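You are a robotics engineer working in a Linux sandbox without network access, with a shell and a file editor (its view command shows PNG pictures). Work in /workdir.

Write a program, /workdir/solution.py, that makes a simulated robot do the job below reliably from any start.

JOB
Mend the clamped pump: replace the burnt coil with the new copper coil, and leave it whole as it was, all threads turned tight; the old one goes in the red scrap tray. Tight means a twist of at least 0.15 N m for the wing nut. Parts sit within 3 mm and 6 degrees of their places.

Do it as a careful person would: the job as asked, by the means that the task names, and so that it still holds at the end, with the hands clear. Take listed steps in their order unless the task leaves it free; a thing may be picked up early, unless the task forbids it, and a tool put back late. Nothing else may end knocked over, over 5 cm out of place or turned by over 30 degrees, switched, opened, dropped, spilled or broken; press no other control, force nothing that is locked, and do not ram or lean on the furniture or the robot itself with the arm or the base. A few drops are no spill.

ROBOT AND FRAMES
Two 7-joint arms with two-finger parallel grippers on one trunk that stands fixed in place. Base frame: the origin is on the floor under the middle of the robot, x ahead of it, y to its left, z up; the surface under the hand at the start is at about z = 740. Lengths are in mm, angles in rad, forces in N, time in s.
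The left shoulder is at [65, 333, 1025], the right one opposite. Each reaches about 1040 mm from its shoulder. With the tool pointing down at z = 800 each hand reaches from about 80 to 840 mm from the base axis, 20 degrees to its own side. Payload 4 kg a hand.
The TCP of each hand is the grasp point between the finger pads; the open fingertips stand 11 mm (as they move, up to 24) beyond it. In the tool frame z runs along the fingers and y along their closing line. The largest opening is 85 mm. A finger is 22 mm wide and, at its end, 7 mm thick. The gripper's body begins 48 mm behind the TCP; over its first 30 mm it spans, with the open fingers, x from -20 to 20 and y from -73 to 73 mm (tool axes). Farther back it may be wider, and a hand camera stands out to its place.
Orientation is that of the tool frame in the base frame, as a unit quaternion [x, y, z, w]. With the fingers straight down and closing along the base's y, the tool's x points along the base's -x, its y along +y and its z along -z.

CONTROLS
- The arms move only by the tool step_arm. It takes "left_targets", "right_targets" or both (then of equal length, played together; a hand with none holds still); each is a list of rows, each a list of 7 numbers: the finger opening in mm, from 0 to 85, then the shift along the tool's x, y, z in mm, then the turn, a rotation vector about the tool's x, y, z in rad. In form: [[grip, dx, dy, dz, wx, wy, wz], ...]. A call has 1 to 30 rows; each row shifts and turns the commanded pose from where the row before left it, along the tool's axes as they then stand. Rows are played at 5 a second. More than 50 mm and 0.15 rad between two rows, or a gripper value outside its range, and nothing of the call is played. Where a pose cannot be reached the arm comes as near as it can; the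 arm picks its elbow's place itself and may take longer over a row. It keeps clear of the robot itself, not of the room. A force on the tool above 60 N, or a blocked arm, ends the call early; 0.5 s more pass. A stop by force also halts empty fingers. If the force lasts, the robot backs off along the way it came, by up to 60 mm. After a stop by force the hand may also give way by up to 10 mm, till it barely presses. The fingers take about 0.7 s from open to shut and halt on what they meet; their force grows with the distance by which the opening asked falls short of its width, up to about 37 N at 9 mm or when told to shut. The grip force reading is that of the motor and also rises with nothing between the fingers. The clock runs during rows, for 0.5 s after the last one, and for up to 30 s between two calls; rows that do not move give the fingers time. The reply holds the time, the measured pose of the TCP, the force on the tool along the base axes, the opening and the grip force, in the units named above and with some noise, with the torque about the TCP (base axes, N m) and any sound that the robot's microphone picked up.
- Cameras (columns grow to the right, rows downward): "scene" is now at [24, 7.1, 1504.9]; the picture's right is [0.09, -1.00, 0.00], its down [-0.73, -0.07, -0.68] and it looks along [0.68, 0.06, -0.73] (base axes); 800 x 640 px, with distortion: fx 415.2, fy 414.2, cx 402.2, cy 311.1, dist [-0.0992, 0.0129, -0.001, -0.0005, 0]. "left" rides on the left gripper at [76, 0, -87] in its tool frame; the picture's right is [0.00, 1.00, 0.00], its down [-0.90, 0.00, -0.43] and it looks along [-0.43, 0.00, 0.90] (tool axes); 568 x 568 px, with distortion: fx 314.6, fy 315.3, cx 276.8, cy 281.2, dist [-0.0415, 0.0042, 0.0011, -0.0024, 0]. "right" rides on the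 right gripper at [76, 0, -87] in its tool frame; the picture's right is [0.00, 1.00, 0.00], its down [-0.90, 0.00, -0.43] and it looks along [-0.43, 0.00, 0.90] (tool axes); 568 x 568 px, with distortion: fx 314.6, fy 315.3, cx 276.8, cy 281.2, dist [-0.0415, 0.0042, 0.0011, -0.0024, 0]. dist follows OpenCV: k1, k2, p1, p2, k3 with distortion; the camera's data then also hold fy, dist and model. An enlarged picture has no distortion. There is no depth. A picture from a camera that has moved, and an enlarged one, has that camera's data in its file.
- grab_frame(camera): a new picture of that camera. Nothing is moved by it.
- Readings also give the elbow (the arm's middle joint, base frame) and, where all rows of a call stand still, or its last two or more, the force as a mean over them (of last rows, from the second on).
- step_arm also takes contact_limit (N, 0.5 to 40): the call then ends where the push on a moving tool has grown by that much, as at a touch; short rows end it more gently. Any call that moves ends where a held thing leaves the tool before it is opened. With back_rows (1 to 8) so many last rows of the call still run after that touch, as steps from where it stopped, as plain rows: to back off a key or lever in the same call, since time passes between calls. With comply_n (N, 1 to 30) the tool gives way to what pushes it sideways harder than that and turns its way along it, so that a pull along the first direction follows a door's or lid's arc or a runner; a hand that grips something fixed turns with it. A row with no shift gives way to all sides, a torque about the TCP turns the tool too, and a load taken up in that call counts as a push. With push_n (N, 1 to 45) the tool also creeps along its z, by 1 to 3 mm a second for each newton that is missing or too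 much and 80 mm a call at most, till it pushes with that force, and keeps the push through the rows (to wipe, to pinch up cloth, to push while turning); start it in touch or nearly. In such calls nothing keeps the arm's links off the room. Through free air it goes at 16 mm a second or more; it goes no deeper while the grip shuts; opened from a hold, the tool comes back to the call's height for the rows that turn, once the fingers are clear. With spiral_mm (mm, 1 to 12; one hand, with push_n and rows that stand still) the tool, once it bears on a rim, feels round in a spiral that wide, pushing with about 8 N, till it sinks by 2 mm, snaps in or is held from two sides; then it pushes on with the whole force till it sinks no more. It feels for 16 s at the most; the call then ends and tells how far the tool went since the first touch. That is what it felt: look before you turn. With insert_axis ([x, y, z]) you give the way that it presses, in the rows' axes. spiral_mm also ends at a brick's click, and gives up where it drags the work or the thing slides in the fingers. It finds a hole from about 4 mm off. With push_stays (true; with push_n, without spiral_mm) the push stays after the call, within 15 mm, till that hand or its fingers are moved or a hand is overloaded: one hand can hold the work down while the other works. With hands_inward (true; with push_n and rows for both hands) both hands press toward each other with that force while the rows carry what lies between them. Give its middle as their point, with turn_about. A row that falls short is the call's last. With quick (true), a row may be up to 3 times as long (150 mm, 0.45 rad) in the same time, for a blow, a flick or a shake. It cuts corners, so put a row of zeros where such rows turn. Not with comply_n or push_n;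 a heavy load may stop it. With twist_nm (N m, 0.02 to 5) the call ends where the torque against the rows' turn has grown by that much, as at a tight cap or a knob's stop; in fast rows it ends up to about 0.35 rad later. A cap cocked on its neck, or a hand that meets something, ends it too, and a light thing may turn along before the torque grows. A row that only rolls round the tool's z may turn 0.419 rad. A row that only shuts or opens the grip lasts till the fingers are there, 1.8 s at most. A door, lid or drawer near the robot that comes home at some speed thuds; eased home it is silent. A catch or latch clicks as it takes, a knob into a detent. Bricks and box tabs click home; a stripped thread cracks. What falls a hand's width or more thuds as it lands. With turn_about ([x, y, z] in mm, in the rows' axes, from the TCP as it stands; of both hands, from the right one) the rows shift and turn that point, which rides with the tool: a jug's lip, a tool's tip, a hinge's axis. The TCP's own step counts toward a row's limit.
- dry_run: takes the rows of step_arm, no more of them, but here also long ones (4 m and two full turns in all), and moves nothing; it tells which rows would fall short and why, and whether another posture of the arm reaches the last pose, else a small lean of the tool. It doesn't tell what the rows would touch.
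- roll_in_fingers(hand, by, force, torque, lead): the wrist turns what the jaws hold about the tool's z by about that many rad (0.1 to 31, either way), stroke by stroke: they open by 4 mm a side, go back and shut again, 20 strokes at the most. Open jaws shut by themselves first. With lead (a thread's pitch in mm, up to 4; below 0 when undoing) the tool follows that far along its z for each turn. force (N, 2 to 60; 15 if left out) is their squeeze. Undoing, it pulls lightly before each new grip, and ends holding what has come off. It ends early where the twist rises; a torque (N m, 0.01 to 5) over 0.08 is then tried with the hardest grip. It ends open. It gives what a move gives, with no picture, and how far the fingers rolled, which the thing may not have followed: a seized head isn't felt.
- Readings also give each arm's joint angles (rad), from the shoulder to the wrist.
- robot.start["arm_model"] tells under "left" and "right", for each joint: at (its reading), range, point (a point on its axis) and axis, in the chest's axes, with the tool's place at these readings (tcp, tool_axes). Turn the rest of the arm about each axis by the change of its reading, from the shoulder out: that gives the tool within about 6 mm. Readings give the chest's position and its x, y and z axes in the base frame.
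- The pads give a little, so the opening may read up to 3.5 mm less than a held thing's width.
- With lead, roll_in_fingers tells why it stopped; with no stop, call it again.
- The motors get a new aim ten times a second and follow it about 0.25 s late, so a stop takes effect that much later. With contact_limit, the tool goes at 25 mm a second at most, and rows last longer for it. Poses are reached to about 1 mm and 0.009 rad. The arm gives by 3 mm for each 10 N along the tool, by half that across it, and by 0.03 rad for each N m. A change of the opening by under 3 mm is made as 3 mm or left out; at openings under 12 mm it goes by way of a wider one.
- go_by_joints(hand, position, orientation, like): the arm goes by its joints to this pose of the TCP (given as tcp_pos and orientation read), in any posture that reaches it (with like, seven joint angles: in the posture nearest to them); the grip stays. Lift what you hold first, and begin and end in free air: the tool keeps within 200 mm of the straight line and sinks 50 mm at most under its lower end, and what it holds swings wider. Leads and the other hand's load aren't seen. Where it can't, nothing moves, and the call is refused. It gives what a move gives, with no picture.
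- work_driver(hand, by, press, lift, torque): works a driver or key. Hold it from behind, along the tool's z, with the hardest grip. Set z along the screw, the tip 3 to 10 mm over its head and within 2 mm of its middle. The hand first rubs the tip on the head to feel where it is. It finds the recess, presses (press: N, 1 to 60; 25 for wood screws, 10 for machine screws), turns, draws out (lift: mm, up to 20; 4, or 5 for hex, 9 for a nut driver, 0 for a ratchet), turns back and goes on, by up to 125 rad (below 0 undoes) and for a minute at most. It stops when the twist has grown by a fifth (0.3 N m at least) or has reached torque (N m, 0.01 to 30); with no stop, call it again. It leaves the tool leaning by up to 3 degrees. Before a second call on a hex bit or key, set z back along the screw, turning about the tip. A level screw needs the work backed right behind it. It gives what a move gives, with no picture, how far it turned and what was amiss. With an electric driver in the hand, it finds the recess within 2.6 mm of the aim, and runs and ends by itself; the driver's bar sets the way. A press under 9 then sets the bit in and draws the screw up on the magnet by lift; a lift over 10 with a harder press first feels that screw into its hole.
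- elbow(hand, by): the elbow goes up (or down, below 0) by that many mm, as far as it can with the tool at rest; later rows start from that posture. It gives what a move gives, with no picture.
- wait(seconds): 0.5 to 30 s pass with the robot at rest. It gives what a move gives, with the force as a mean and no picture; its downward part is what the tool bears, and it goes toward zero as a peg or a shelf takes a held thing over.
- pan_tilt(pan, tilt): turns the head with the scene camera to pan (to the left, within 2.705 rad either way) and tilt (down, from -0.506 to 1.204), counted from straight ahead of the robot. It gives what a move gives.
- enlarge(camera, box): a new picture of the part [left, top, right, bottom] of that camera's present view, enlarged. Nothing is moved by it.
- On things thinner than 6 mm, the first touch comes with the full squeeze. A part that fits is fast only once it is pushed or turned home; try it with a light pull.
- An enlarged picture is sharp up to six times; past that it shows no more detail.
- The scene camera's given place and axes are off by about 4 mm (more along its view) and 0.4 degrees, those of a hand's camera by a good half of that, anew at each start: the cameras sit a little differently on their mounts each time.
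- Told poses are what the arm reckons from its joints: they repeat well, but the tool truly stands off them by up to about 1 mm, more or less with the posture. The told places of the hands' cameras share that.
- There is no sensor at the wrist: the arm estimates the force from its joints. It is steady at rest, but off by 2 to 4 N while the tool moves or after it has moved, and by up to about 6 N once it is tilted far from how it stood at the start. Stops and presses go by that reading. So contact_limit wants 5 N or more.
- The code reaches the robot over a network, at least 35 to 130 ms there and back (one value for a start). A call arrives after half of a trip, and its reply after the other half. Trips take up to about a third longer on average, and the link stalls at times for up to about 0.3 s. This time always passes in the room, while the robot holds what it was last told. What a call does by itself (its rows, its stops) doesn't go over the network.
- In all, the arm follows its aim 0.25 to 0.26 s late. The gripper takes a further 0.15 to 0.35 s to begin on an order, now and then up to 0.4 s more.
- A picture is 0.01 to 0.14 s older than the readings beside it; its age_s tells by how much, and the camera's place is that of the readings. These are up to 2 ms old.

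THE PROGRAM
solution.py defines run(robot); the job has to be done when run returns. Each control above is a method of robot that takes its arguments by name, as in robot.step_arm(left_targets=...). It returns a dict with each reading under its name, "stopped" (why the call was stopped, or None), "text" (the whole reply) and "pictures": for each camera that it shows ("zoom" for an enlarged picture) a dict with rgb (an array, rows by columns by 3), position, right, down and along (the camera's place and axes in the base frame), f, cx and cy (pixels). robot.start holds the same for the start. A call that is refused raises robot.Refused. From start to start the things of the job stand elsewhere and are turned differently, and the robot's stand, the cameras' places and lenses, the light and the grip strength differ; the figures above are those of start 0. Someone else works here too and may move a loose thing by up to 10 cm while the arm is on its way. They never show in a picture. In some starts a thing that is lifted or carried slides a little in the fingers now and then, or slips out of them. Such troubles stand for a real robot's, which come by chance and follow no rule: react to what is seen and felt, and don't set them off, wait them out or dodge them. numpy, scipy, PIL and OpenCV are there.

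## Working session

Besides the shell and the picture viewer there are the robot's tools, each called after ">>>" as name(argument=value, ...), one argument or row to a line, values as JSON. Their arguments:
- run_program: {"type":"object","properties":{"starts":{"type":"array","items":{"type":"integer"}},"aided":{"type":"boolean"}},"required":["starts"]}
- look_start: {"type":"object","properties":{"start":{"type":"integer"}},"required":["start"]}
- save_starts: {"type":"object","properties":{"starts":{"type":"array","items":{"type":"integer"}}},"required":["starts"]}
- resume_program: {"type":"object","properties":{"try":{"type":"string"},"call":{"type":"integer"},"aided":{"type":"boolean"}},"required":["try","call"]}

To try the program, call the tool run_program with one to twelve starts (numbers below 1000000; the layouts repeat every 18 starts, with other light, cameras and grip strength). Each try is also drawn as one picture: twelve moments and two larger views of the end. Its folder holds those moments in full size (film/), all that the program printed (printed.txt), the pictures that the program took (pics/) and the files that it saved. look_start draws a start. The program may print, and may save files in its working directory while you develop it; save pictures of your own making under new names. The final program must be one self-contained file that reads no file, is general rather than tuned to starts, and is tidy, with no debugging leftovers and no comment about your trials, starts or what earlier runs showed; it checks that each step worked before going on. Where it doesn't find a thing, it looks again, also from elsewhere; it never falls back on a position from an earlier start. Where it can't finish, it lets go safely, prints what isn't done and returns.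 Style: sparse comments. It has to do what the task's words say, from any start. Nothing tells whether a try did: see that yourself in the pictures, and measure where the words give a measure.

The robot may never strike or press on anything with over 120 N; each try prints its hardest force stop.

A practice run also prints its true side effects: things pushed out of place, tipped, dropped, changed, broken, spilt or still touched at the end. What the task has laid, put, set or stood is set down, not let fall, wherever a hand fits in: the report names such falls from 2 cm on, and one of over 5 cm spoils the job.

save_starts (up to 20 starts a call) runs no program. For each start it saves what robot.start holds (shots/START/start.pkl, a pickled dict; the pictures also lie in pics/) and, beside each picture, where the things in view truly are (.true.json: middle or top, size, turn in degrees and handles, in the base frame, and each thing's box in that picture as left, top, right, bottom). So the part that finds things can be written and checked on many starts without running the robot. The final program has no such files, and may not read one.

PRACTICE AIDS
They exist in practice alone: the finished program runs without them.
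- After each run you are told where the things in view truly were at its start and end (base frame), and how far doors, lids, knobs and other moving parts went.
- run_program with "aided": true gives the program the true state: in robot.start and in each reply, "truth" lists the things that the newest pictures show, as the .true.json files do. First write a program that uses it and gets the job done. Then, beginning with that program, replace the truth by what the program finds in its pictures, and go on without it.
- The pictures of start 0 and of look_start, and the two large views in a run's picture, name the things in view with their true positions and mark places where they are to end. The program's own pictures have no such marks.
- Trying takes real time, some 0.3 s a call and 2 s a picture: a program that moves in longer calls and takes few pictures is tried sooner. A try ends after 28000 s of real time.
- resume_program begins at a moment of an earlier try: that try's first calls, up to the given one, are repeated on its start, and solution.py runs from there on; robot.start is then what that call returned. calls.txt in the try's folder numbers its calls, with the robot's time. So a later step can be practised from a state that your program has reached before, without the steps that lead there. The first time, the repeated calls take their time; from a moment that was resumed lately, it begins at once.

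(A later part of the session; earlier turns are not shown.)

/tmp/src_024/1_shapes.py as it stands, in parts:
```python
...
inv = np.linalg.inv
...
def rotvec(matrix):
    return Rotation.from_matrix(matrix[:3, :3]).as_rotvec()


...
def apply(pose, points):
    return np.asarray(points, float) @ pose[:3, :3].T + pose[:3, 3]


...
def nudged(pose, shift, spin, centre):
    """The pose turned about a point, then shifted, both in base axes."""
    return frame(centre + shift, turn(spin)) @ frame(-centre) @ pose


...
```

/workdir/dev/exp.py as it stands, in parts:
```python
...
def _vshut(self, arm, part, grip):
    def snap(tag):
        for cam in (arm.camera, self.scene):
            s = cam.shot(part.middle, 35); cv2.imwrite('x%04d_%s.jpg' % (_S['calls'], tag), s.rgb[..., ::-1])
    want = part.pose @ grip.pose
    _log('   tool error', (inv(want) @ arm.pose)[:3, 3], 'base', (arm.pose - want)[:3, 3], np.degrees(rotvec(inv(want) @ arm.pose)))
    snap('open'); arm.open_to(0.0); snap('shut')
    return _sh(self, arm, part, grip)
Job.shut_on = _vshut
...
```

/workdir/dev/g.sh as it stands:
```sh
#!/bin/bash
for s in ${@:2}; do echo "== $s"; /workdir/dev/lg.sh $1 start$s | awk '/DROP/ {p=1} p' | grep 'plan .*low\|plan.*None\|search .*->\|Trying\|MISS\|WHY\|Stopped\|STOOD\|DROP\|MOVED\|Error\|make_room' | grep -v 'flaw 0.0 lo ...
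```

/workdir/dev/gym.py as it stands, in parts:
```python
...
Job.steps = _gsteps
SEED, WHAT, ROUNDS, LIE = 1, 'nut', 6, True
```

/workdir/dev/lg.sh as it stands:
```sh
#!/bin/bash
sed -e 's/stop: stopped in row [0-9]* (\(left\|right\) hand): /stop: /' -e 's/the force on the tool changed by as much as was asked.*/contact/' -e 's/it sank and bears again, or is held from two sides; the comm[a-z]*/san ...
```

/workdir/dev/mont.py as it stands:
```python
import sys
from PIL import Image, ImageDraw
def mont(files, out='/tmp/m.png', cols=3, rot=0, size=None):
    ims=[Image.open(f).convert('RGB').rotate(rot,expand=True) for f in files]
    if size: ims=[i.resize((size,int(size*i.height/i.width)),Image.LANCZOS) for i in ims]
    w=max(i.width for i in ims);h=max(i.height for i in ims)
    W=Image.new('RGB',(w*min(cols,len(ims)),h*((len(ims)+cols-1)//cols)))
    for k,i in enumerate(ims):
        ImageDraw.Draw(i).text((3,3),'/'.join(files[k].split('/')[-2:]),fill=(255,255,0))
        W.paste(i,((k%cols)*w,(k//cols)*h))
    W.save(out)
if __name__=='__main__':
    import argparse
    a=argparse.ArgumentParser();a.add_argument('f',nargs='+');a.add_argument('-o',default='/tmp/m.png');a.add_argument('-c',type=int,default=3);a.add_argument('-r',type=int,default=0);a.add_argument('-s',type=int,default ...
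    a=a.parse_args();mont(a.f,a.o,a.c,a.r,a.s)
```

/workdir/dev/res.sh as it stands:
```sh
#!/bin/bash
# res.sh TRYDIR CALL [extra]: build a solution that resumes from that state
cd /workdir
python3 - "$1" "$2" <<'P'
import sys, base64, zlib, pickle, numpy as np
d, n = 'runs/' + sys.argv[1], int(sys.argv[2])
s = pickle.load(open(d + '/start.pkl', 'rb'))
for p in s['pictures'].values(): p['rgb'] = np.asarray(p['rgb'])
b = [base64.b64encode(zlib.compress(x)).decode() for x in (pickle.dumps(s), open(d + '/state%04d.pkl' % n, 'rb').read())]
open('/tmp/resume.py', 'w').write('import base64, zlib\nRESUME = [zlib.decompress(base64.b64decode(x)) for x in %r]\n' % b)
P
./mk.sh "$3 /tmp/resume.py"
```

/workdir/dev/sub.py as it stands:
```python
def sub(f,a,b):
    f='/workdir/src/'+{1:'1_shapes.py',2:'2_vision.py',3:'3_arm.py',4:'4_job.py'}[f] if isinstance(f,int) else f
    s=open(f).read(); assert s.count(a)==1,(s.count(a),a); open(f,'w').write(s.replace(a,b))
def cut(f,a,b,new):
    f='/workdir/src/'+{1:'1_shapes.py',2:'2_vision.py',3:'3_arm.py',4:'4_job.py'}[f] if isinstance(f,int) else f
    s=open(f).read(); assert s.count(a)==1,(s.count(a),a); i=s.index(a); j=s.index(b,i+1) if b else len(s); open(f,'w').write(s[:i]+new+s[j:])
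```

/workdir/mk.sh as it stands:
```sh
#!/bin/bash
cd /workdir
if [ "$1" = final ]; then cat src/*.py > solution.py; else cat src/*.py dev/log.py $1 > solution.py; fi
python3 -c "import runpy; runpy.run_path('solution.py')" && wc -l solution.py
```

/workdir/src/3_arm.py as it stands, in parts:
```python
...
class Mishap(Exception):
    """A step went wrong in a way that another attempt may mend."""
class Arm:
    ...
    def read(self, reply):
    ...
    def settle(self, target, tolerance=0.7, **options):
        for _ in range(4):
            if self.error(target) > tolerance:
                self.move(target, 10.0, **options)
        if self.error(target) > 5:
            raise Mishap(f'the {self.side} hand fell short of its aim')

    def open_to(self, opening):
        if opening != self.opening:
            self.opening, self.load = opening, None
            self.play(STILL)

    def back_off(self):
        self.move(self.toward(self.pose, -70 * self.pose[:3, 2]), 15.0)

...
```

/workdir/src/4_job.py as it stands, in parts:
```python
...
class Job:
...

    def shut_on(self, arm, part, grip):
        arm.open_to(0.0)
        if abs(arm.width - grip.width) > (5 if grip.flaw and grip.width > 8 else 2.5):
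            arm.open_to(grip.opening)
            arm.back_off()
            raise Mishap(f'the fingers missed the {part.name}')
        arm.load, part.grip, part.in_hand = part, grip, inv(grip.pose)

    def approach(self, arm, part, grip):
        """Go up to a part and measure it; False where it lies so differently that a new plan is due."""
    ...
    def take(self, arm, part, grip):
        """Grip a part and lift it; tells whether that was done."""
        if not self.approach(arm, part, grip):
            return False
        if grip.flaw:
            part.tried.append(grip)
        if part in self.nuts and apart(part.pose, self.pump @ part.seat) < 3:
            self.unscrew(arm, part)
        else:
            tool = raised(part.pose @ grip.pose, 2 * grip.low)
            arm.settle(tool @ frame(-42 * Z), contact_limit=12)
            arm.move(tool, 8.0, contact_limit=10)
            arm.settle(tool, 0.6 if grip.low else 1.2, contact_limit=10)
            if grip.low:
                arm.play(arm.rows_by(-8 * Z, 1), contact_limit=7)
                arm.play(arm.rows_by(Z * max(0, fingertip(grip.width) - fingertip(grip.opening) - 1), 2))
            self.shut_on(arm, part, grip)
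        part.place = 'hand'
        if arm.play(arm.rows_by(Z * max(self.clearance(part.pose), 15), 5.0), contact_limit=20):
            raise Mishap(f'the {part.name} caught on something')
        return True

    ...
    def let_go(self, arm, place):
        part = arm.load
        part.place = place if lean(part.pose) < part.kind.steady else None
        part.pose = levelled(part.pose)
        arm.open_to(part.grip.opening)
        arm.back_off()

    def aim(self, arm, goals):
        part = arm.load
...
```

```bash
cd /workdir; dev/g.sh 028 2 8 13 16 | sed -e 's/search nut -> bench/S/' | cut -c1-150
```

```text
== 2
161 DROP 0
170 S [583.2 252.4 744.2] y-5.0 l91.2 TRUE [586, 260] y79.0 t90
170 plan nut left w30.1 flaw 4.4 low 1 slant -0 roll 0 -> lean 22
185 MISS width 20.0 for 30.1 TRUE [588, 260] y72.0 t90
the fingers missed the nut
185 plan nut left w29.3 flaw 5.9 low 1 slant -0 roll 0 -> lean 36
200 MISS width 12.8 for 29.3 TRUE [581, 252] y25.0 t0
the fingers missed the nut
200 plan nut left w29.4 flaw 6.3 low 1 slant -0 roll 0 -> lean 21
209 S [580.8 253.1 740.3] y24.0 l0.0 TRUE [581, 252] y25.0 t0
209 STOOD after 3 in 92 s TRUE [581, 252] y25.0 t0
209 plan nut left w30.1 flaw 3.2 low 1 slant -16 roll 0 -> lean 0
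224 DROP 1
229 S [571. 172.7 745.2] y23.1 l97.7 TRUE [576, 164] y118.0 t90
229 plan nut left w30.2 flaw 3.7 low 1 slant 0 roll 0 -> lean 63
245 MISS width 20.0 for 30.2 TRUE [581, 164] y130.0 t90
the fingers missed the nut
245 plan nut left w29.3 flaw 7.7 low 1 slant -0 roll -0 -> lean 36
264 MISS width 16.0 for 29.3 TRUE [585, 163] y144.0 t90
the fingers missed the nut
264 plan nut left w18.1 flaw 4.2 low 1 slant 32 roll -0 -> lean 89
292 S [ 567.3 -137.6 744.6] y43.7 l91.1 TRUE [572, -147] y-65.0 t90
292 plan nut left w29.7 flaw 7.0 low 1 slant 0 roll -3 -> lean 22
318 STOOD after 4 in 176 s TRUE [561, -126] y-44.0 t0
318 plan nut left w30.1 flaw 3.2 low 1 slant -16 roll -0 -> lean 0
340 DROP 2
347 S [600.6 311.6 745.6] y-4.7 l89.8 TRUE [599, 320] y104.0 t90
347 plan nut left w29.3 flaw 6.1 low 1 slant 0 roll 0 -> lean 21
363 MISS width 12.8 for 29.3 TRUE [611, 328] y18.0 t120
the fingers missed the nut
363 plan nut left w29.3 flaw 6.9 low 1 slant -0 roll 0 -> lean 36
367 plan nut left w29.9 flaw 5.2 low 1 slant 0 roll 0 -> lean 36
383 MISS width 19.5 for 29.9 TRUE [614, 325] y117.0 t90
the fingers missed the nut
383 plan nut left w30.2 flaw 3.3 low 1 slant -0 roll -0 -> lean 79
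398 MISS width 20.0 for 30.2 TRUE [612, 322] y128.0 t90
the fingers missed the nut
398 plan nut left w29.9 flaw 5.5 low 1 slant -0 roll 0 -> lean 25
422 STOOD after 5 in 159 s TRUE [564, -128] y91.0 t0
422 plan nut left w30.1 flaw 3.2 low 1 slant -16 roll 0 -> lean 0
446 DROP 3
451 S [500.4 -69.5 740.3] y102.4 l0.0 TRUE [501, -70] y-78.0 t0
451 STOOD after 0 in 6 s TRUE [501, -70] y-78.0 t0
451 plan nut left w30.1 flaw 3.2 low 1 slant -16 roll 0 -> lean 0
465 MISS width 0.0 for 30.1 TRUE [436, -109] y-66.0 t0
Trying again the fingers missed the nut
465 plan nut left w30.2 flaw 3.2 low 1 slant -16 roll -0 -> lean 0
475 S [ 435.8 -109. 740.3] y114.2 l0.0 TRUE [436, -109] y-66.0 t0
475 plan nut left w30.1 flaw 3.2 low 1 slant -16 roll -0 -> lean 0
494 DROP 4
501 S [536.4 298.9 745. ] y128.9 l90.7 TRUE [546, 301] y20.0 t90
501 plan nut left w29.4 flaw 6.8 low 1 slant -0 roll -0 -> lean 22
516 MISS width 12.8 for 29.4 TRUE [529, 295] y-12.0 t0
the fingers missed the nut
516 plan nut left w29.8 flaw 7.3 low 1 slant -32 roll -1 -> lean 17
526 S [528.1 296. 740.3] y168.5 l0.0 TRUE [529, 295] y-12.0 t0
526 STOOD after 2 in 59 s TRUE [529, 295] y-12.0 t0
526 plan nut left w30.1 flaw 3.2 low 1 slant -16 roll -0 -> lean 0
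548 DROP 5
553 S [589.6 235.9 750.4] y164.7 l120.4 TRUE [588, 227] y164.0 t120
553 plan nut left w30.2 flaw 3.3 low 1 slant -0 roll 0 -> lean 86
582 S [ 567.9 -121.3 751. ] y-45.4 l120.2 TRUE [574, -116] y-44.0 t120
582 plan nut left w30.2 flaw 5.0 low 1 slant -16 roll -0 -> lean 35
594 MISS width 0.0 for 30.2 TRUE [573, -124] y234.0 t90
the fingers missed the nut
594 plan nut left w30.2 flaw 3.2 low 1 slant 0 roll 0 -> lean 58
613 MISS width 12.8 for 30.2 TRUE [566, -117] y-37.0 t120
the fingers missed the nut
613 plan nut left w30.3 flaw 5.0 low 1 slant -16 roll 0 -> lean 34
629 MISS width 10.5 for 30.3 TRUE [562, -120] y53.0 t90
the fingers missed the nut
629 plan nut left w30.3 flaw 3.1 low 1 slant -0 roll -0 -> lean 92
638 S [ 556.1 -126.7 744.3] y-55.9 l89.9 TRUE [562, -120] y53.0 t90
638 plan nut left w29.3 flaw 7.6 low 1 slant -16 roll -0 -> lean 17
the nut slipped out of the fingers
658 S [ 465.7 -158.5 740.3] y21.6 l0.0 TRUE [466, -159] y22.0 t0
658 STOOD after 6 in 218 s TRUE [466, -159] y22.0 t0
== 8
143 DROP 0
150 S [497.6 373.1 750. ] y-2.4 l118.0 TRUE [498, 381] y175.0 t120
150 plan nut left w30.3 flaw 3.3 low 1 slant 0 roll -0 -> lean 84
the nut slipped out of the fingers
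172 S [498. 352.3 740.1] y-93.0 l0.0 TRUE [497, 352] y87.0 t0
172 STOOD after 1 in 52 s TRUE [497, 352] y87.0 t0
172 plan nut left w30.1 flaw 3.2 low 1 slant -16 roll -0 -> lean 0
194 DROP 1
201 S [557.6 234.4 745.9] y-150.6 l90.3 TRUE [550, 240] y-43.0 t90
201 plan nut left w29.3 flaw 7.1 low 1 slant -16 roll 0 -> lean 17
225 STOOD after 1 in 65 s TRUE [449, 165] y137.0 t0
225 plan nut left w30.1 flaw 3.2 low 1 slant -16 roll 0 -> lean 0
244 DROP 2
249 S [573.4 320.6 740.1] y-143.4 l0.0 TRUE [572, 320] y36.0 t0
249 STOOD after 0 in 7 s TRUE [572, 320] y36.0 t0
249 plan nut left w30.1 flaw 3.2 low 1 slant -16 roll 0 -> lean 0
269 DROP 3
276 S [545.4 253.1 746. ] y148.2 l91.0 TRUE [542, 244] y254.0 t90
276 plan nut left w20.0 flaw 9.1 low 1 slant -16 roll -13 -> lean 17
the nut slipped out of the fingers
296 S [557.6 263. 745.7] y-34.9 l90.2 TRUE [564, 269] y41.0 t90
296 plan nut left w29.7 flaw 5.6 low 1 slant -16 roll -0 -> lean 17
312 MISS width 16.8 for 29.7 TRUE [572, 272] y105.0 t120
the fingers missed the nut
312 plan nut left w29.3 flaw 7.9 low 1 slant 32 roll 0 -> lean 23
322 S [565.2 269.9 747.3] y-73.5 l119.1 TRUE [572, 272] y105.0 t120
322 plan nut left w30.2 flaw 5.2 low 1 slant -16 roll -0 -> lean 34
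337 MISS width 9.9 for 30.2 TRUE [565, 273] y196.0 t90
the fingers missed the nut
337 plan nut left w30.2 flaw 5.3 low 1 slant -16 roll -0 -> lean 35
344 S [557.8 270.8 746.5] y-92.3 l91.1 TRUE [565, 273] y196.0 t90
344 plan nut left w29.9 flaw 7.4 low 1 slant 0 roll -0 -> lean 27
362 STOOD after 6 in 197 s TRUE [446, 164] y-39.0 t0
362 plan nut left w30.1 flaw 3.2 low 1 slant -16 roll 0 -> lean 0
380 DROP 4
388 S [627.5 48. 740.1] y142.4 l0.0 TRUE [626, 48] y142.0 t0
388 plan nut None
388 plan nut None
388 plan nut left w29.5 flaw 4.6 low 1 slant -32 roll -0 -> lean 0
413 STOOD after 1 in 65 s TRUE [448, 165] y0.0 t0
413 plan nut left w30.1 flaw 3.2 low 1 slant -16 roll -0 -> lean 0
433 DROP 5
438 S [552.9 -2.4 740.1] y106.6 l0.0 TRUE [552, -2] y106.0 t0
438 STOOD after 0 in 7 s TRUE [552, -2] y106.0 t0
== 13
140 DROP 0
158 S [429.6 -71.8 755. ] y163.5 l178.1 TRUE [430, -70] y266.0 t180
158 plan nut right w13.5 flaw 2.3 low 0 slant 0 roll -0 -> lean 110
183 S [430.5 61.8 744.7] y42.8 l88.2 TRUE [425, 70] y-51.0 t90
183 plan nut right w30.2 flaw 3.6 low 1 slant 16 roll 5 -> lean 38
207 STOOD after 2 in 195 s TRUE [440, 28] y188.0 t0
207 plan nut right w30.1 flaw 3.2 low 1 slant -16 roll -0 -> lean 0
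229 DROP 1
249 S [609.3 220.1 747. ] y-58.6 l90.8 TRUE [618, 223] y13.0 t90
249 plan nut left w29.3 flaw 6.9 low 1 slant -16 roll -0 -> lean 17
263 MISS width 3.1 for 29.3 TRUE [586, 214] y14.0 t0
the fingers missed the nut
263 plan nut left w29.4 flaw 6.9 low 1 slant -0 roll -0 -> lean 37
272 S [586.2 213.9 741.6] y13.5 l0.0 TRUE [586, 214] y14.0 t0
272 STOOD after 2 in 83 s TRUE [586, 214] y14.0 t0
272 plan nut left w30.1 flaw 3.2 low 1 slant -16 roll 0 -> lean 0
289 DROP 2
295 S [432.6 188.8 745.3] y82.4 l98.1 TRUE [442, 187] y168.0 t90
295 plan nut left w30.3 flaw 3.5 low 1 slant 0 roll 0 -> lean 29
318 STOOD after 1 in 62 s TRUE [435, 82] y-59.0 t0
318 plan nut left w30.1 flaw 3.2 low 1 slant -16 roll 0 -> lean 0
334 DROP 3
343 S [ 453.9 -157.4 741.6] y123.4 l0.0 TRUE [453, -156] y123.0 t0
343 STOOD after 0 in 17 s TRUE [453, -156] y123.0 t0
343 plan nut right w30.1 flaw 3.2 low 1 slant -16 roll 0 -> lean 0
362 DROP 4
367 S [501.4 -77.4 745.4] y-50.2 l89.1 TRUE [506, -68] y59.0 t90
367 plan nut right w29.6 flaw 7.0 low 1 slant 0 roll 4 -> lean 20
391 STOOD after 1 in 54 s TRUE [411, -15] y229.0 t0
391 plan nut right w30.1 flaw 3.2 low 1 slant -16 roll 0 -> lean 0
410 DROP 5
415 S [437.4 1. 741.6] y-159.0 l0.0 TRUE [437, 2] y21.0 t0
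415 STOOD after 0 in 7 s TRUE [437, 2] y21.0 t0
== 16
146 DROP 0
151 S [572.8 412.9 741.2] y64.9 l0.0 TRUE [574, 413] y245.0 t0
151 STOOD after 0 in 6 s TRUE [574, 413] y245.0 t0
151 plan nut left w30.1 flaw 3.2 low 1 slant -16 roll 0 -> lean 0
173 DROP 1
180 S [533.1 52.6 751. ] y-82.6 l119.9 TRUE [526, 51] y97.0 t120
180 plan nut left w30.2 flaw 5.3 low 1 slant -16 roll 0 -> lean 35
193 MISS width 19.6 for 30.2 TRUE [532, 56] y-4.0 t90
the fingers missed the nut
193 plan nut left w30.3 flaw 5.2 low 1 slant -16 roll 0 -> lean 36
200 S [539.3 55.8 745.5] y-85.0 l89.5 TRUE [532, 56] y-4.0 t90
200 plan nut left w30.0 flaw 5.4 low 1 slant -16 roll -0 -> lean 17
the nut caught on something
the nut slipped out of the fingers
270 S [481.2 308.5 741.2] y-0.5 l0.0 TRUE [482, 308] y180.0 t0
270 STOOD after 4 in 331 s TRUE [482, 308] y180.0 t0
270 plan nut left w30.1 flaw 3.2 low 1 slant -16 roll -0 -> lean 0
288 DROP 2
293 S [540. 305.4 741.2] y158.1 l0.0 TRUE [541, 305] y-22.0 t0
293 STOOD after 0 in 7 s TRUE [541, 305] y-22.0 t0
293 plan nut left w30.1 flaw 3.2 low 1 slant -16 roll -0 -> lean 0
312 DROP 3
317 S [602.4 273.6 749.5] y117.7 l115.9 TRUE [611, 277] y-61.0 t120
317 plan nut left w30.3 flaw 4.5 low 1 slant 0 roll 0 -> lean 82
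347 S [548.6 163.1 751.2] y12.8 l120.5 TRUE [551, 155] y194.0 t120
347 plan nut left w30.2 flaw 4.9 low 1 slant -16 roll 0 -> lean 36
362 MISS width 9.2 for 30.2 TRUE [540, 163] y84.0 t90
the fingers missed the nut
362 plan nut left w30.2 flaw 4.9 low 1 slant -16 roll 0 -> lean 36
369 S [540. 172. 747.2] y13.2 l92.3 TRUE [540, 163] y84.0 t90
369 plan nut left w29.4 flaw 6.8 low 1 slant 0 roll 0 -> lean 24
384 MISS width 12.8 for 29.4 TRUE [549, 158] y172.0 t120
the fingers missed the nut
384 plan nut left w29.3 flaw 7.8 low 1 slant 32 roll -0 -> lean 25
400 MISS width 0.0 for 29.3 TRUE [548, 170] y223.0 t90
the fingers missed the nut
400 plan nut left w30.3 flaw 3.2 low 1 slant -32 roll -8 -> lean 0
410 S [553. 176.7 746.1] y-60.7 l90.1 TRUE [548, 170] y223.0 t90
410 plan nut left w29.8 flaw 6.0 low 1 slant 32 roll 0 -> lean 24
428 MISS width 7.2 for 29.8 TRUE [562, 168] y236.0 t90
the fingers missed the nut
428 plan nut left w29.6 flaw 6.2 low 1 slant -16 roll 0 -> lean 17
432 plan nut left w29.9 flaw 6.6 low 1 slant 0 roll -0 -> lean 26
447 MISS width 12.8 for 29.9 TRUE [562, 184] y-55.0 t0
the fingers missed the nut
447 plan nut left w29.8 flaw 7.1 low 1 slant 0 roll -0 -> lean 27
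456 S [560.4 184. 741.2] y-55.2 l0.0 TRUE [562, 184] y-55.0 t0
456 STOOD after 9 in 304 s TRUE [562, 184] y-55.0 t0
456 plan nut left w30.1 flaw 3.2 low 1 slant -16 roll -0 -> lean 0
476 DROP 4
481 S [563.8 222.9 739.1] y-8.3 l1.2 TRUE [565, 223] y-8.0 t0
481 plan nut left w3.2 flaw 0.0 low 0 slant -1 roll -0 -> lean 0
481 STOOD after 0 in 7 s TRUE [565, 223] y-8.0 t0
481 plan nut left w30.2 flaw 3.2 low 1 slant -16 roll 1 -> lean 0
498 DROP 5
503 S [603. 190.4 746.9] y136.9 l91.8 TRUE [608, 199] y67.0 t90
503 plan nut left w29.7 flaw 7.1 low 1 slant 0 roll -0 -> lean 27
the nut slipped out of the fingers
538 S [578.2 405.2 751. ] y76.0 l119.3 TRUE [588, 403] y77.0 t120
538 plan nut left w30.2 flaw 4.8 low 1 slant -16 roll 0 -> lean 34
556 MISS width 20.0 for 30.2 TRUE [586, 407] y179.0 t90
the fingers missed the nut
556 plan nut left w30.2 flaw 5.1 low 1 slant -16 roll 0 -> lean 34
563 S [576.1 408.1 745.9] y81.7 l90.1 TRUE [586, 407] y179.0 t90
563 plan nut left w30.3 flaw 3.5 low 1 slant -16 roll 5 -> lean 17
579 MISS width 5.6 for 30.3 TRUE [588, 407] y71.0 t120
the fingers missed the nut
579 plan nut left w29.8 flaw 7.1 low 1 slant -0 roll -0 -> lean 27
597 MISS width 19.2 for 29.8 TRUE [585, 418] y185.0 t90
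the fingers missed the nut
597 plan nut left w30.7 flaw 4.5 low 1 slant -16 roll 0 -> lean 31
612 MISS width 19.6 for 30.7 TRUE [592, 418] y119.0 t120
the fingers missed the nut
612 plan nut left w30.2 flaw 6.4 low 1 slant -32 roll -0 -> lean 34
622 WHY short left at [617.7 436.4 812.1] tool z [-46.3 -28.7 -83.8] x [ 69. 47.7 -54.5] short [ 12. 6.5 -15.9] [ 0.1 -11.6 -20.9] j [-0.3 1.4 -0.2 0.
the left hand fell short of its aim
622 plan nut left w30.6 flaw 4.4 low 1 slant -16 roll 0 -> lean 36
641 MISS width 0.0 for 30.6 TRUE [544, 342] y113.0 t90
the fingers missed the nut
641 plan nut left w30.1 flaw 5.7 low 1 slant -16 roll 4 -> lean 36
651 S [539.5 350.1 746.5] y4.3 l90.3 TRUE [544, 342] y113.0 t90
651 plan nut left w29.3 flaw 8.6 low 1 slant 48 roll -0 -> lean 0
the nut slipped out of the fingers
669 STOOD after 9 in 331 s TRUE [474, 219] y96.0 t91
```

```bash
cd /workdir; ls runs/028_start2/state* | tr '\n' ' ' | sed 's/runs.028_start2.state//g'; python3 - <<'E'
exec(open('/workdir/dev/sub.py').read())
sub('/workdir/dev/exp.py', "for cam in (arm.camera, self.scene):", "for cam in (arm.camera,):")
sub('/workdir/dev/exp.py', "snap('open'); arm.open_to(0.0); snap('shut')", "snap('open')\n    for w in STEPS(grip): arm.open_to(w); snap('w%d' % w)")
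open('/workdir/dev/exp.py','a').write("STEPS = lambda g: (0.0,)\n")
E
dev/res.sh 028_start2 161 dev/exp.py
```

```text
0012.pkl 0122.pkl 0161.pkl 0185.pkl 0200.pkl 0209.pkl 0224.pkl 0245.pkl 0264.pkl 0292.pkl 0318.pkl 0340.pkl 0363.pkl 0367.pkl 0383.pkl 0398.pkl 0422.pkl 0446.pkl 0465.pkl 0494.pkl 0516.pkl 0526.pkl 0548.pkl 0582.pkl 0594.pkl 0613.pkl 0629.pkl 0638.pkl 0654.pkl 0658.pkl 1807 solution.py
```

>>> resume_program(
  try="028_start2",
  call=161,
  aided=true,
)

```text
start 2: the program ran to its end; ended at 409 s after 60 calls; force stops 0; side effects: none; picture: runs/029_start2/film.png
truly, at the start (base frame, mm): copper coil middle [668.0, 121.0, 783.0], turned -90.0 degrees; new copper coil middle [479.0, 10.0, 759.0], turned 64.0 degrees; terminal bridge middle [668.0, 100.0, 807.0], turned -90.0 degrees; rotor housing middle [668.0, 100.0, 833.0], turned -90.0 degrees; seal ring middle [668.0, 100.0, 848.0], turned -90.0 degrees; volute cover middle [654.0, 100.0, 875.0], turned -90.0 degrees; wing nut middle [668.0, 153.0, 867.0], turned -90.0 degrees; wing nut middle [668.0, 47.0, 867.0], turned -90.0 degrees; burnt coil middle [668.0, 79.0, 783.0], turned -90.0 degrees; red scrap tray top [728.0, -120.0, 744.0], turned -90.0 degrees
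truly, at the end (base frame, mm): copper coil middle [668.0, 121.0, 783.0], turned -90.0 degrees; new copper coil middle [479.0, 10.0, 759.0], turned 64.0 degrees; terminal bridge middle [668.0, 100.0, 807.0], turned -90.0 degrees; rotor housing middle [668.0, 100.0, 833.0], turned -90.0 degrees; seal ring middle [668.0, 100.0, 848.0], turned -90.0 degrees; volute cover middle [654.0, 100.0, 875.0], turned -90.0 degrees; wing nut middle [668.0, 153.0, 867.0], turned -90.0 degrees; wing nut middle [590.0, 237.0, 749.0], turned 14.0 degrees; burnt coil middle [668.0, 79.0, 783.0], turned -90.0 degrees; red scrap tray top [728.0, -120.0, 744.0], turned -90.0 degrees; thumb nut middle [576.0, 523.0, 759.0], turned -90.0 degrees; thumb nut middle [576.0, 473.0, 759.0], turned -90.0 degrees; thumb nut middle [576.0, 573.0, 759.0], turned -90.0 degrees
```

```bash
cd /workdir; dev/lg.sh 029 start2 | grep -v '^$' | grep -v 'match NUT 0.[0-4]' | cut -c1-200 | head -70; python3 dev/mont.py $(ls runs/029_start2/x* | head -8) -c 4 -s 450
```

```text
 161 0.0 search right wing nut
 170 322.2 match NUT 0.76 (tint 0.97) [583.4 252. 745.4] y175.2 l90.2
 170 322.2 search right wing nut -> bench [583.4 252. 745.4] y-4.8 l90.2 TRUE [586.0, 260.0] foot 735.0 y79.0 t90
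 170 322.2 plan right wing nut -> 474 128 left w30.1 flaw 4.4 low 1 slant -0 roll -0 -> lean 21
 170 322.2 take left right wing nut
 174 340.5 match NUT 0.82 (tint 0.79) [583.8 250.5 742.9] y5.5 l90.3
 174 340.5 look left right wing nut -> True [584.2 252.3 747.1] y5.5 l90.3 TRUE [586.0, 260.0] foot 735.0 y79.0 t90
 179 347.4 play {'contact_limit': 10} tcp [587.9 265.4 765.7] w 42.5 lowest -1.0 [586.0, 260.0, 746.0] -11.0 90
 180 348.2 play {'contact_limit': 10} tcp [589.8 264.2 766.6] w 42.5 lowest -0.0 [586.0, 260.0, 746.0] -11.0 90
 181 349.1 play {'contact_limit': 10} tcp [588.7 265.3 766.6] w 42.5 lowest 0.0 [586.0, 260.0, 746.0] -11.0 90
 182 349.9 play {'contact_limit': 10} tcp [588.9 265.3 765.5] w 42.5 lowest -1.1 [586.0, 260.0, 746.0] -11.0 90
 183 350.7 play {'contact_limit': 10} tcp [588.9 264.2 766.6] w 42.5 lowest 0.0 [586.0, 260.0, 746.0] -11.0 90
 184 352.9 stop: contact
 184 352.9 play {'contact_limit': 7} tcp [589.2 264.2 765.1] w 42.5 lowest -1.2 [586.0, 260.0, 746.0] -11.0 90
 185 353.7 play {} tcp [588.4 264.1 765.4] w 42.5 lowest -1.1 [586.0, 260.0, 746.0] -11.0 90
 185 353.7 tool error [-0.7 -0.4 -1.2] base [-0.4 -0.7 1.2] [-0.2 0.1 -0. ]
 187 355.1 play {} tcp [588.9 264.5 771.3] w 20.0 lowest 4.5 [589.0, 260.0, 748.0] -24.0 86
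 189 357.2 play {} tcp [589.5 264.5 771.1] w 42.5 lowest 4.7 [588.0, 261.0, 746.0] -17.0 90
 190 358.9 MISS width 20.0 for 30.1 TRUE [588.0, 261.0] foot 735.0 y73.0 t90
Trying again: the fingers missed the right wing nut
 190 358.9 plan right wing nut -> 430 128 left w29.9 flaw 6.1 low 1 slant 0 roll -0 -> lean 26
 190 358.9 take left right wing nut
 194 368.5 match NUT 0.80 (tint 0.79) [585.1 251. 742.9] y0.8 l89.9
 194 368.5 look left right wing nut -> True [584.9 252.8 747. ] y0.8 l89.9 TRUE [588.0, 261.0] foot 735.0 y73.0 t90
 199 375.3 play {'contact_limit': 10} tcp [590. 265.9 765.6] w 42.5 lowest 1.7 [588.0, 261.0, 746.0] -17.0 90
 200 376.2 play {'contact_limit': 10} tcp [588.8 264.8 767. ] w 42.5 lowest 3.4 [588.0, 261.0, 746.0] -17.0 90
 201 377.0 play {'contact_limit': 10} tcp [589.8 266. 766.9] w 42.5 lowest 3.3 [588.0, 261.0, 746.0] -17.0 90
 202 378.0 play {'contact_limit': 10} tcp [589.5 264. 765.9] w 42.5 lowest 2.1 [588.0, 261.0, 746.0] -17.0 90
 203 379.0 play {'contact_limit': 10} tcp [589.4 266. 766.6] w 42.5 lowest 2.9 [588.0, 261.0, 746.0] -17.0 90
 204 381.4 stop: contact
 204 381.4 play {'contact_limit': 7} tcp [589.8 266.2 762.7] w 42.0 lowest -0.7 [588.0, 261.0, 746.0] -17.0 90
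 205 382.2 play {} tcp [589.8 266.1 762.7] w 42.0 lowest -0.8 [588.0, 261.0, 746.0] -17.0 90
 205 382.2 tool error [1. 0.4 1.7] base [ 0.4 1. -1.7] [-0.3 -0.4 -0.2]
 207 384.5 play {} tcp [590.2 266. 764.4] w 13.2 lowest -0.8 [590.0, 258.0, 757.0] -2.0 97
 209 385.8 play {} tcp [588.9 266.1 762.8] w 41.5 lowest -0.8 [590.0, 237.0, 749.0] 14.0 0
 210 387.6 MISS width 13.2 for 29.9 TRUE [590.0, 237.0] foot 740.0 y104.0 t0
Trying again: the fingers missed the right wing nut
 210 387.6 plan right wing nut -> 420 128 left w29.9 flaw 7.3 low 1 slant -16 roll -0 -> lean 23
 210 387.6 take left right wing nut
 214 397.9 look left right wing nut -> False [584.9 252.8 747. ] y0.8 l89.9 TRUE [590.0, 237.0] foot 740.0 y104.0 t0
 214 397.9 search right wing nut
 219 404.0 match NUT 0.79 (tint 0.78) [589.4 237.5 740.3] y104.5 l0.0
 219 404.0 search right wing nut -> bench [589.4 237.5 740.3] y-75.5 l0.0 TRUE [590.0, 237.0] foot 740.0 y104.0 t0
 221 409.3 END
```

View /tmp/m.png

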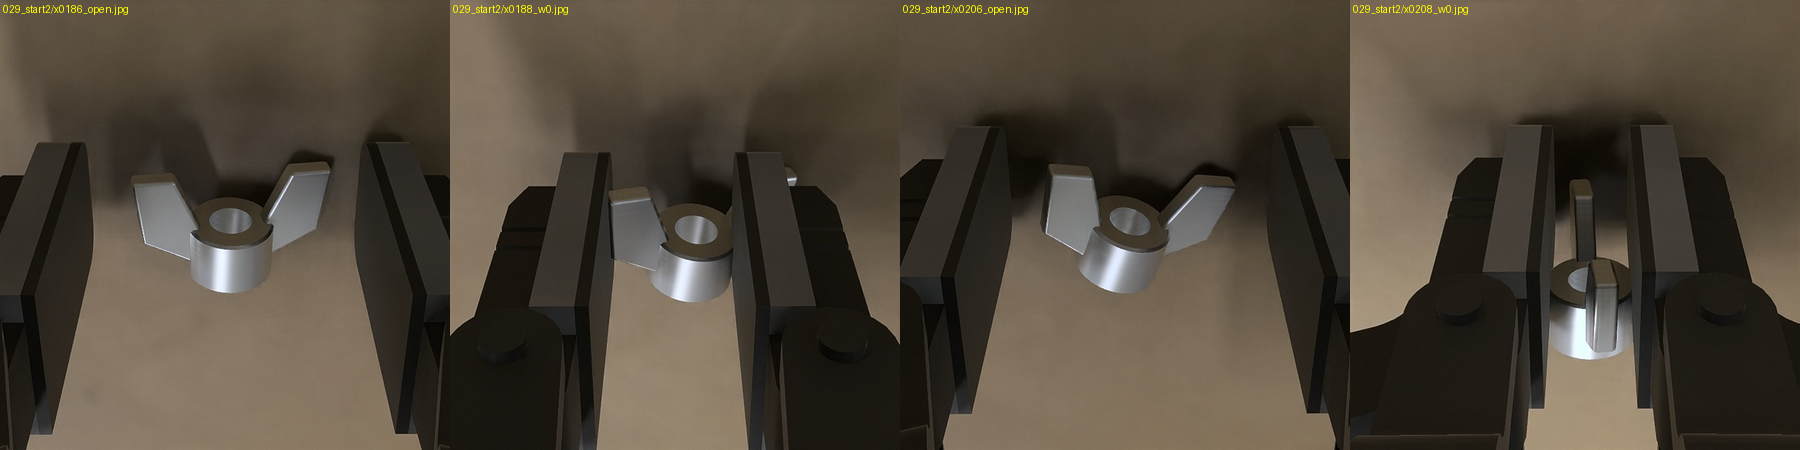

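```bash
cd /workdir; python3 - <<'E'
exec(open('/workdir/dev/sub.py').read())
sub(4, """        arm.open_to(0.0)
        if abs(arm.width - grip.width) > (5 if grip.flaw and grip.width > 8 else 2.5):
            arm.open_to(grip.opening)
            arm.back_off()
            raise Mishap(f'the fingers missed the {part.name}')
""", """        arm.open_to(0.0)
        if abs(arm.width - grip.width) > (5 if grip.flaw and grip.width > 8 else 2.5):
            part.place = None if grip.flaw else part.place
            self.release(arm, grip)
            raise Mishap(f'the fingers missed the {part.name}')
""")
sub(4, """    def shut_on(self, arm, part, grip):
""", """    def release(self, arm, grip):
        \"\"\"Open and back off; a part that may tip over is first given just enough room to settle.\"\"\"
        if grip.flaw and 9 < arm.width < grip.opening - 7:
            arm.open_to(arm.width + 4)
        arm.open_to(grip.opening)
        arm.back_off()

    def shut_on(self, arm, part, grip):
""")
sub(4, """        arm.open_to(part.grip.opening)
        arm.back_off()

    def aim""", """        self.release(arm, part.grip)

    def aim""")
sub(4, """        if not self.approach(arm, part, grip):
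            return False
        if grip.flaw:
            part.tried.append(grip)
""", """        planned = part.pose @ grip.pose
        if not self.approach(arm, part, grip):
            return False
        if grip.flaw:
            part.tried.append(grip)
        if grip.low:  # both tips have to reach the bench, however the part is now seen to lean
            tool = part.pose @ grip.pose
            spin = rotvec(planned @ inv(tool)) * (X + Y)
            grip.pose = inv(part.pose) @ nudged(tool, 0, spin, apply(part.pose, grip.point))
""")
sub('/workdir/dev/gym.py', "ROUNDS, LIE = 1,", "ROUNDS, LIE = 2,")
E
./mk.sh dev/gym.py
```

```text
1824 solution.py
```

>>> run_program(
  starts=[2,8,13,16],
  aided=true,
)

```text
start 2: the program ran to its end; ended at 1061 s after 560 calls; force stops 0; side effects: none; picture: runs/030_start2/film.png
truly, at the start (base frame, mm): copper coil middle [668.0, 121.0, 783.0], turned -90.0 degrees; new copper coil middle [479.0, 10.0, 759.0], turned 64.0 degrees; terminal bridge middle [668.0, 100.0, 807.0], turned -90.0 degrees; rotor housing middle [668.0, 100.0, 833.0], turned -90.0 degrees; seal ring middle [668.0, 100.0, 848.0], turned -90.0 degrees; volute cover middle [654.0, 100.0, 875.0], turned -90.0 degrees; wing nut middle [668.0, 153.0, 867.0], turned -90.0 degrees; wing nut middle [668.0, 47.0, 867.0], turned -90.0 degrees; burnt coil middle [668.0, 79.0, 783.0], turned -90.0 degrees; red scrap tray top [728.0, -120.0, 744.0], turned -90.0 degrees
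truly, at the end (base frame, mm): copper coil middle [668.0, 121.0, 783.0], turned -90.0 degrees; new copper coil middle [479.0, 10.0, 759.0], turned 64.0 degrees; terminal bridge middle [668.0, 100.0, 807.0], turned -90.0 degrees; rotor housing middle [668.0, 100.0, 833.0], turned -90.0 degrees; seal ring middle [668.0, 100.0, 848.0], turned -90.0 degrees; volute cover middle [654.0, 100.0, 875.0], turned -90.0 degrees; wing nut middle [668.0, 153.0, 867.0], turned -89.0 degrees; wing nut middle [497.0, 174.0, 749.0], turned -45.0 degrees; burnt coil middle [668.0, 79.0, 783.0], turned -90.0 degrees; red scrap tray top [728.0, -120.0, 744.0], turned -90.0 degrees; thumb nut middle [576.0, 523.0, 759.0], turned -90.0 degrees; thumb nut middle [576.0, 473.0, 759.0], turned -90.0 degrees; thumb nut middle [576.0, 573.0, 759.0], turned -90.0 degrees

start 8: the program ran to its end; ended at 863 s after 347 calls; force stops 1, the hardest at 68 N; side effects: none; picture: runs/030_start8/film.png
truly, at the start (base frame, mm): copper coil middle [618.0, 171.0, 783.0], turned -90.0 degrees; new copper coil middle [479.0, 5.0, 759.0], turned -59.0 degrees; terminal bridge middle [618.0, 150.0, 807.0], turned -90.0 degrees; rotor housing middle [618.0, 150.0, 833.0], turned -90.0 degrees; seal ring middle [618.0, 150.0, 848.0], turned -90.0 degrees; volute cover middle [604.0, 150.0, 875.0], turned -90.0 degrees; wing nut middle [618.0, 203.0, 867.0], turned -90.0 degrees; wing nut middle [618.0, 97.0, 867.0], turned -90.0 degrees; burnt coil middle [618.0, 129.0, 783.0], turned -90.0 degrees; red scrap tray top [678.0, -70.0, 744.0], turned -90.0 degrees; shop towel middle [618.0, -277.0, 759.0], its own corners [[591.0, -244.0, 741.0], [561.0, -373.0, 743.0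], [695.0, -323.0, 741.0], [605.0, -174.0, 741.0]], 18% lying open; red scrap tray middle [678.0, -70.0, 757.0], turned -90.0 degrees
truly, at the end (base frame, mm): copper coil middle [618.0, 171.0, 783.0], turned -90.0 degrees; new copper coil middle [480.0, 5.0, 759.0], turned -63.0 degrees; terminal bridge middle [618.0, 150.0, 807.0], turned -90.0 degrees; rotor housing middle [618.0, 150.0, 833.0], turned -90.0 degrees; seal ring middle [618.0, 150.0, 848.0], turned -90.0 degrees; volute cover middle [604.0, 150.0, 875.0], turned -90.0 degrees; wing nut middle [618.0, 203.0, 867.0], turned -89.0 degrees; wing nut middle [502.0, 21.0, 749.0], turned -150.0 degrees; burnt coil middle [618.0, 129.0, 783.0], turned -90.0 degrees; red scrap tray top [678.0, -70.0, 744.0], turned -90.0 degrees; thumb nut middle [526.0, 523.0, 759.0], turned -90.0 degrees; thumb nut middle [526.0, 573.0, 759.0], turned -90.0 degrees; thumb nut middle [526.0, 623.0, 759.0], turned -90.0 degrees; thumb nut middle [526.0, 673.0, 759.0], turned -90.0 degrees; spinner cap middle [581.0, 565.0, 763.0], turned -90.0 degrees

start 13: the program ran to its end; ended at 1328 s after 603 calls; force stops 0; side effects: none; picture: runs/030_start13/film.png
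truly, at the start (base frame, mm): copper coil middle [618.0, 71.0, 783.0], turned -90.0 degrees; new copper coil middle [496.0, -211.0, 759.0], turned 74.0 degrees; terminal bridge middle [618.0, 50.0, 807.0], turned -90.0 degrees; rotor housing middle [618.0, 50.0, 833.0], turned -90.0 degrees; volute cover middle [604.0, 50.0, 875.0], turned -90.0 degrees; wing nut middle [618.0, 103.0, 867.0], turned -90.0 degrees; wing nut middle [618.0, -3.0, 867.0], turned -90.0 degrees; burnt coil middle [618.0, 29.0, 783.0], turned -90.0 degrees; red scrap tray top [683.0, -106.0, 744.0], turned -75.0 degrees; red scrap tray middle [683.0, -106.0, 757.0], turned -75.0 degrees; thumb nut middle [526.0, 423.0, 759.0], turned -90.0 degrees; rotor middle [638.0, 360.0, 824.0], turned -90.0 degrees; thumb nut middle [526.0, 473.0, 759.0], turned -90.0 degrees; shop towel middle [618.0, -377.0, 759.0], its own corners [[591.0, -344.0, 741.0], [561.0, -473.0, 743.0], [695.0, -423.0, 741.0], [605.0, -274.0, 741.0]], 18% lying open
truly, at the end (base frame, mm): copper coil middle [618.0, 71.0, 783.0], turned -90.0 degrees; new copper coil middle [496.0, -211.0, 759.0], turned 74.0 degrees; terminal bridge middle [618.0, 50.0, 807.0], turned -90.0 degrees; rotor housing middle [618.0, 50.0, 833.0], turned -90.0 degrees; volute cover middle [604.0, 50.0, 875.0], turned -90.0 degrees; wing nut middle [618.0, 103.0, 867.0], turned -89.0 degrees; wing nut middle [535.0, -156.0, 749.0], turned -41.0 degrees; burnt coil middle [618.0, 29.0, 783.0], turned -90.0 degrees; red scrap tray top [683.0, -106.0, 744.0], turned -75.0 degrees; thumb nut middle [526.0, 523.0, 759.0], turned -90.0 degrees; thumb nut middle [526.0, 473.0, 759.0], turned -90.0 degrees; thumb nut middle [526.0, 573.0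, 759.0], turned -90.0 degrees; thumb nut middle [526.0, 423.0, 759.0], turned -90.0 degrees; spinner cap middle [581.0, 465.0, 763.0], turned -90.0 degrees; drive collar middle [581.0, 540.0, 757.0], turned -90.0 degrees

start 16: the program ran to its end; ended at 841 s after 416 calls; force stops 0; side effects: none; picture: runs/030_start16/film.png
truly, at the start (base frame, mm): copper coil middle [718.0, 271.0, 783.0], turned -90.0 degrees; new copper coil middle [755.0, 398.0, 759.0], turned -29.0 degrees; terminal bridge middle [718.0, 250.0, 807.0], turned -90.0 degrees; rotor housing middle [718.0, 250.0, 833.0], turned -90.0 degrees; seal ring middle [718.0, 250.0, 848.0], turned -90.0 degrees; volute cover middle [704.0, 250.0, 875.0], turned -90.0 degrees; wing nut middle [718.0, 303.0, 867.0], turned -90.0 degrees; wing nut middle [718.0, 197.0, 867.0], turned -90.0 degrees; burnt coil middle [718.0, 229.0, 783.0], turned -90.0 degrees; red scrap tray top [726.0, 51.0, 744.0], turned -19.0 degrees
truly, at the end (base frame, mm): copper coil middle [718.0, 271.0, 783.0], turned -90.0 degrees; new copper coil middle [755.0, 398.0, 759.0], turned -29.0 degrees; terminal bridge middle [718.0, 250.0, 807.0], turned -90.0 degrees; rotor housing middle [718.0, 250.0, 833.0], turned -90.0 degrees; seal ring middle [718.0, 250.0, 848.0], turned -90.0 degrees; volute cover middle [704.0, 250.0, 875.0], turned -90.0 degrees; wing nut middle [718.0, 303.0, 867.0], turned -89.0 degrees; wing nut middle [636.0, 179.0, 749.0], turned 14.0 degrees; burnt coil middle [718.0, 229.0, 783.0], turned -90.0 degrees; red scrap tray top [726.0, 51.0, 744.0], turned -19.0 degrees
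```

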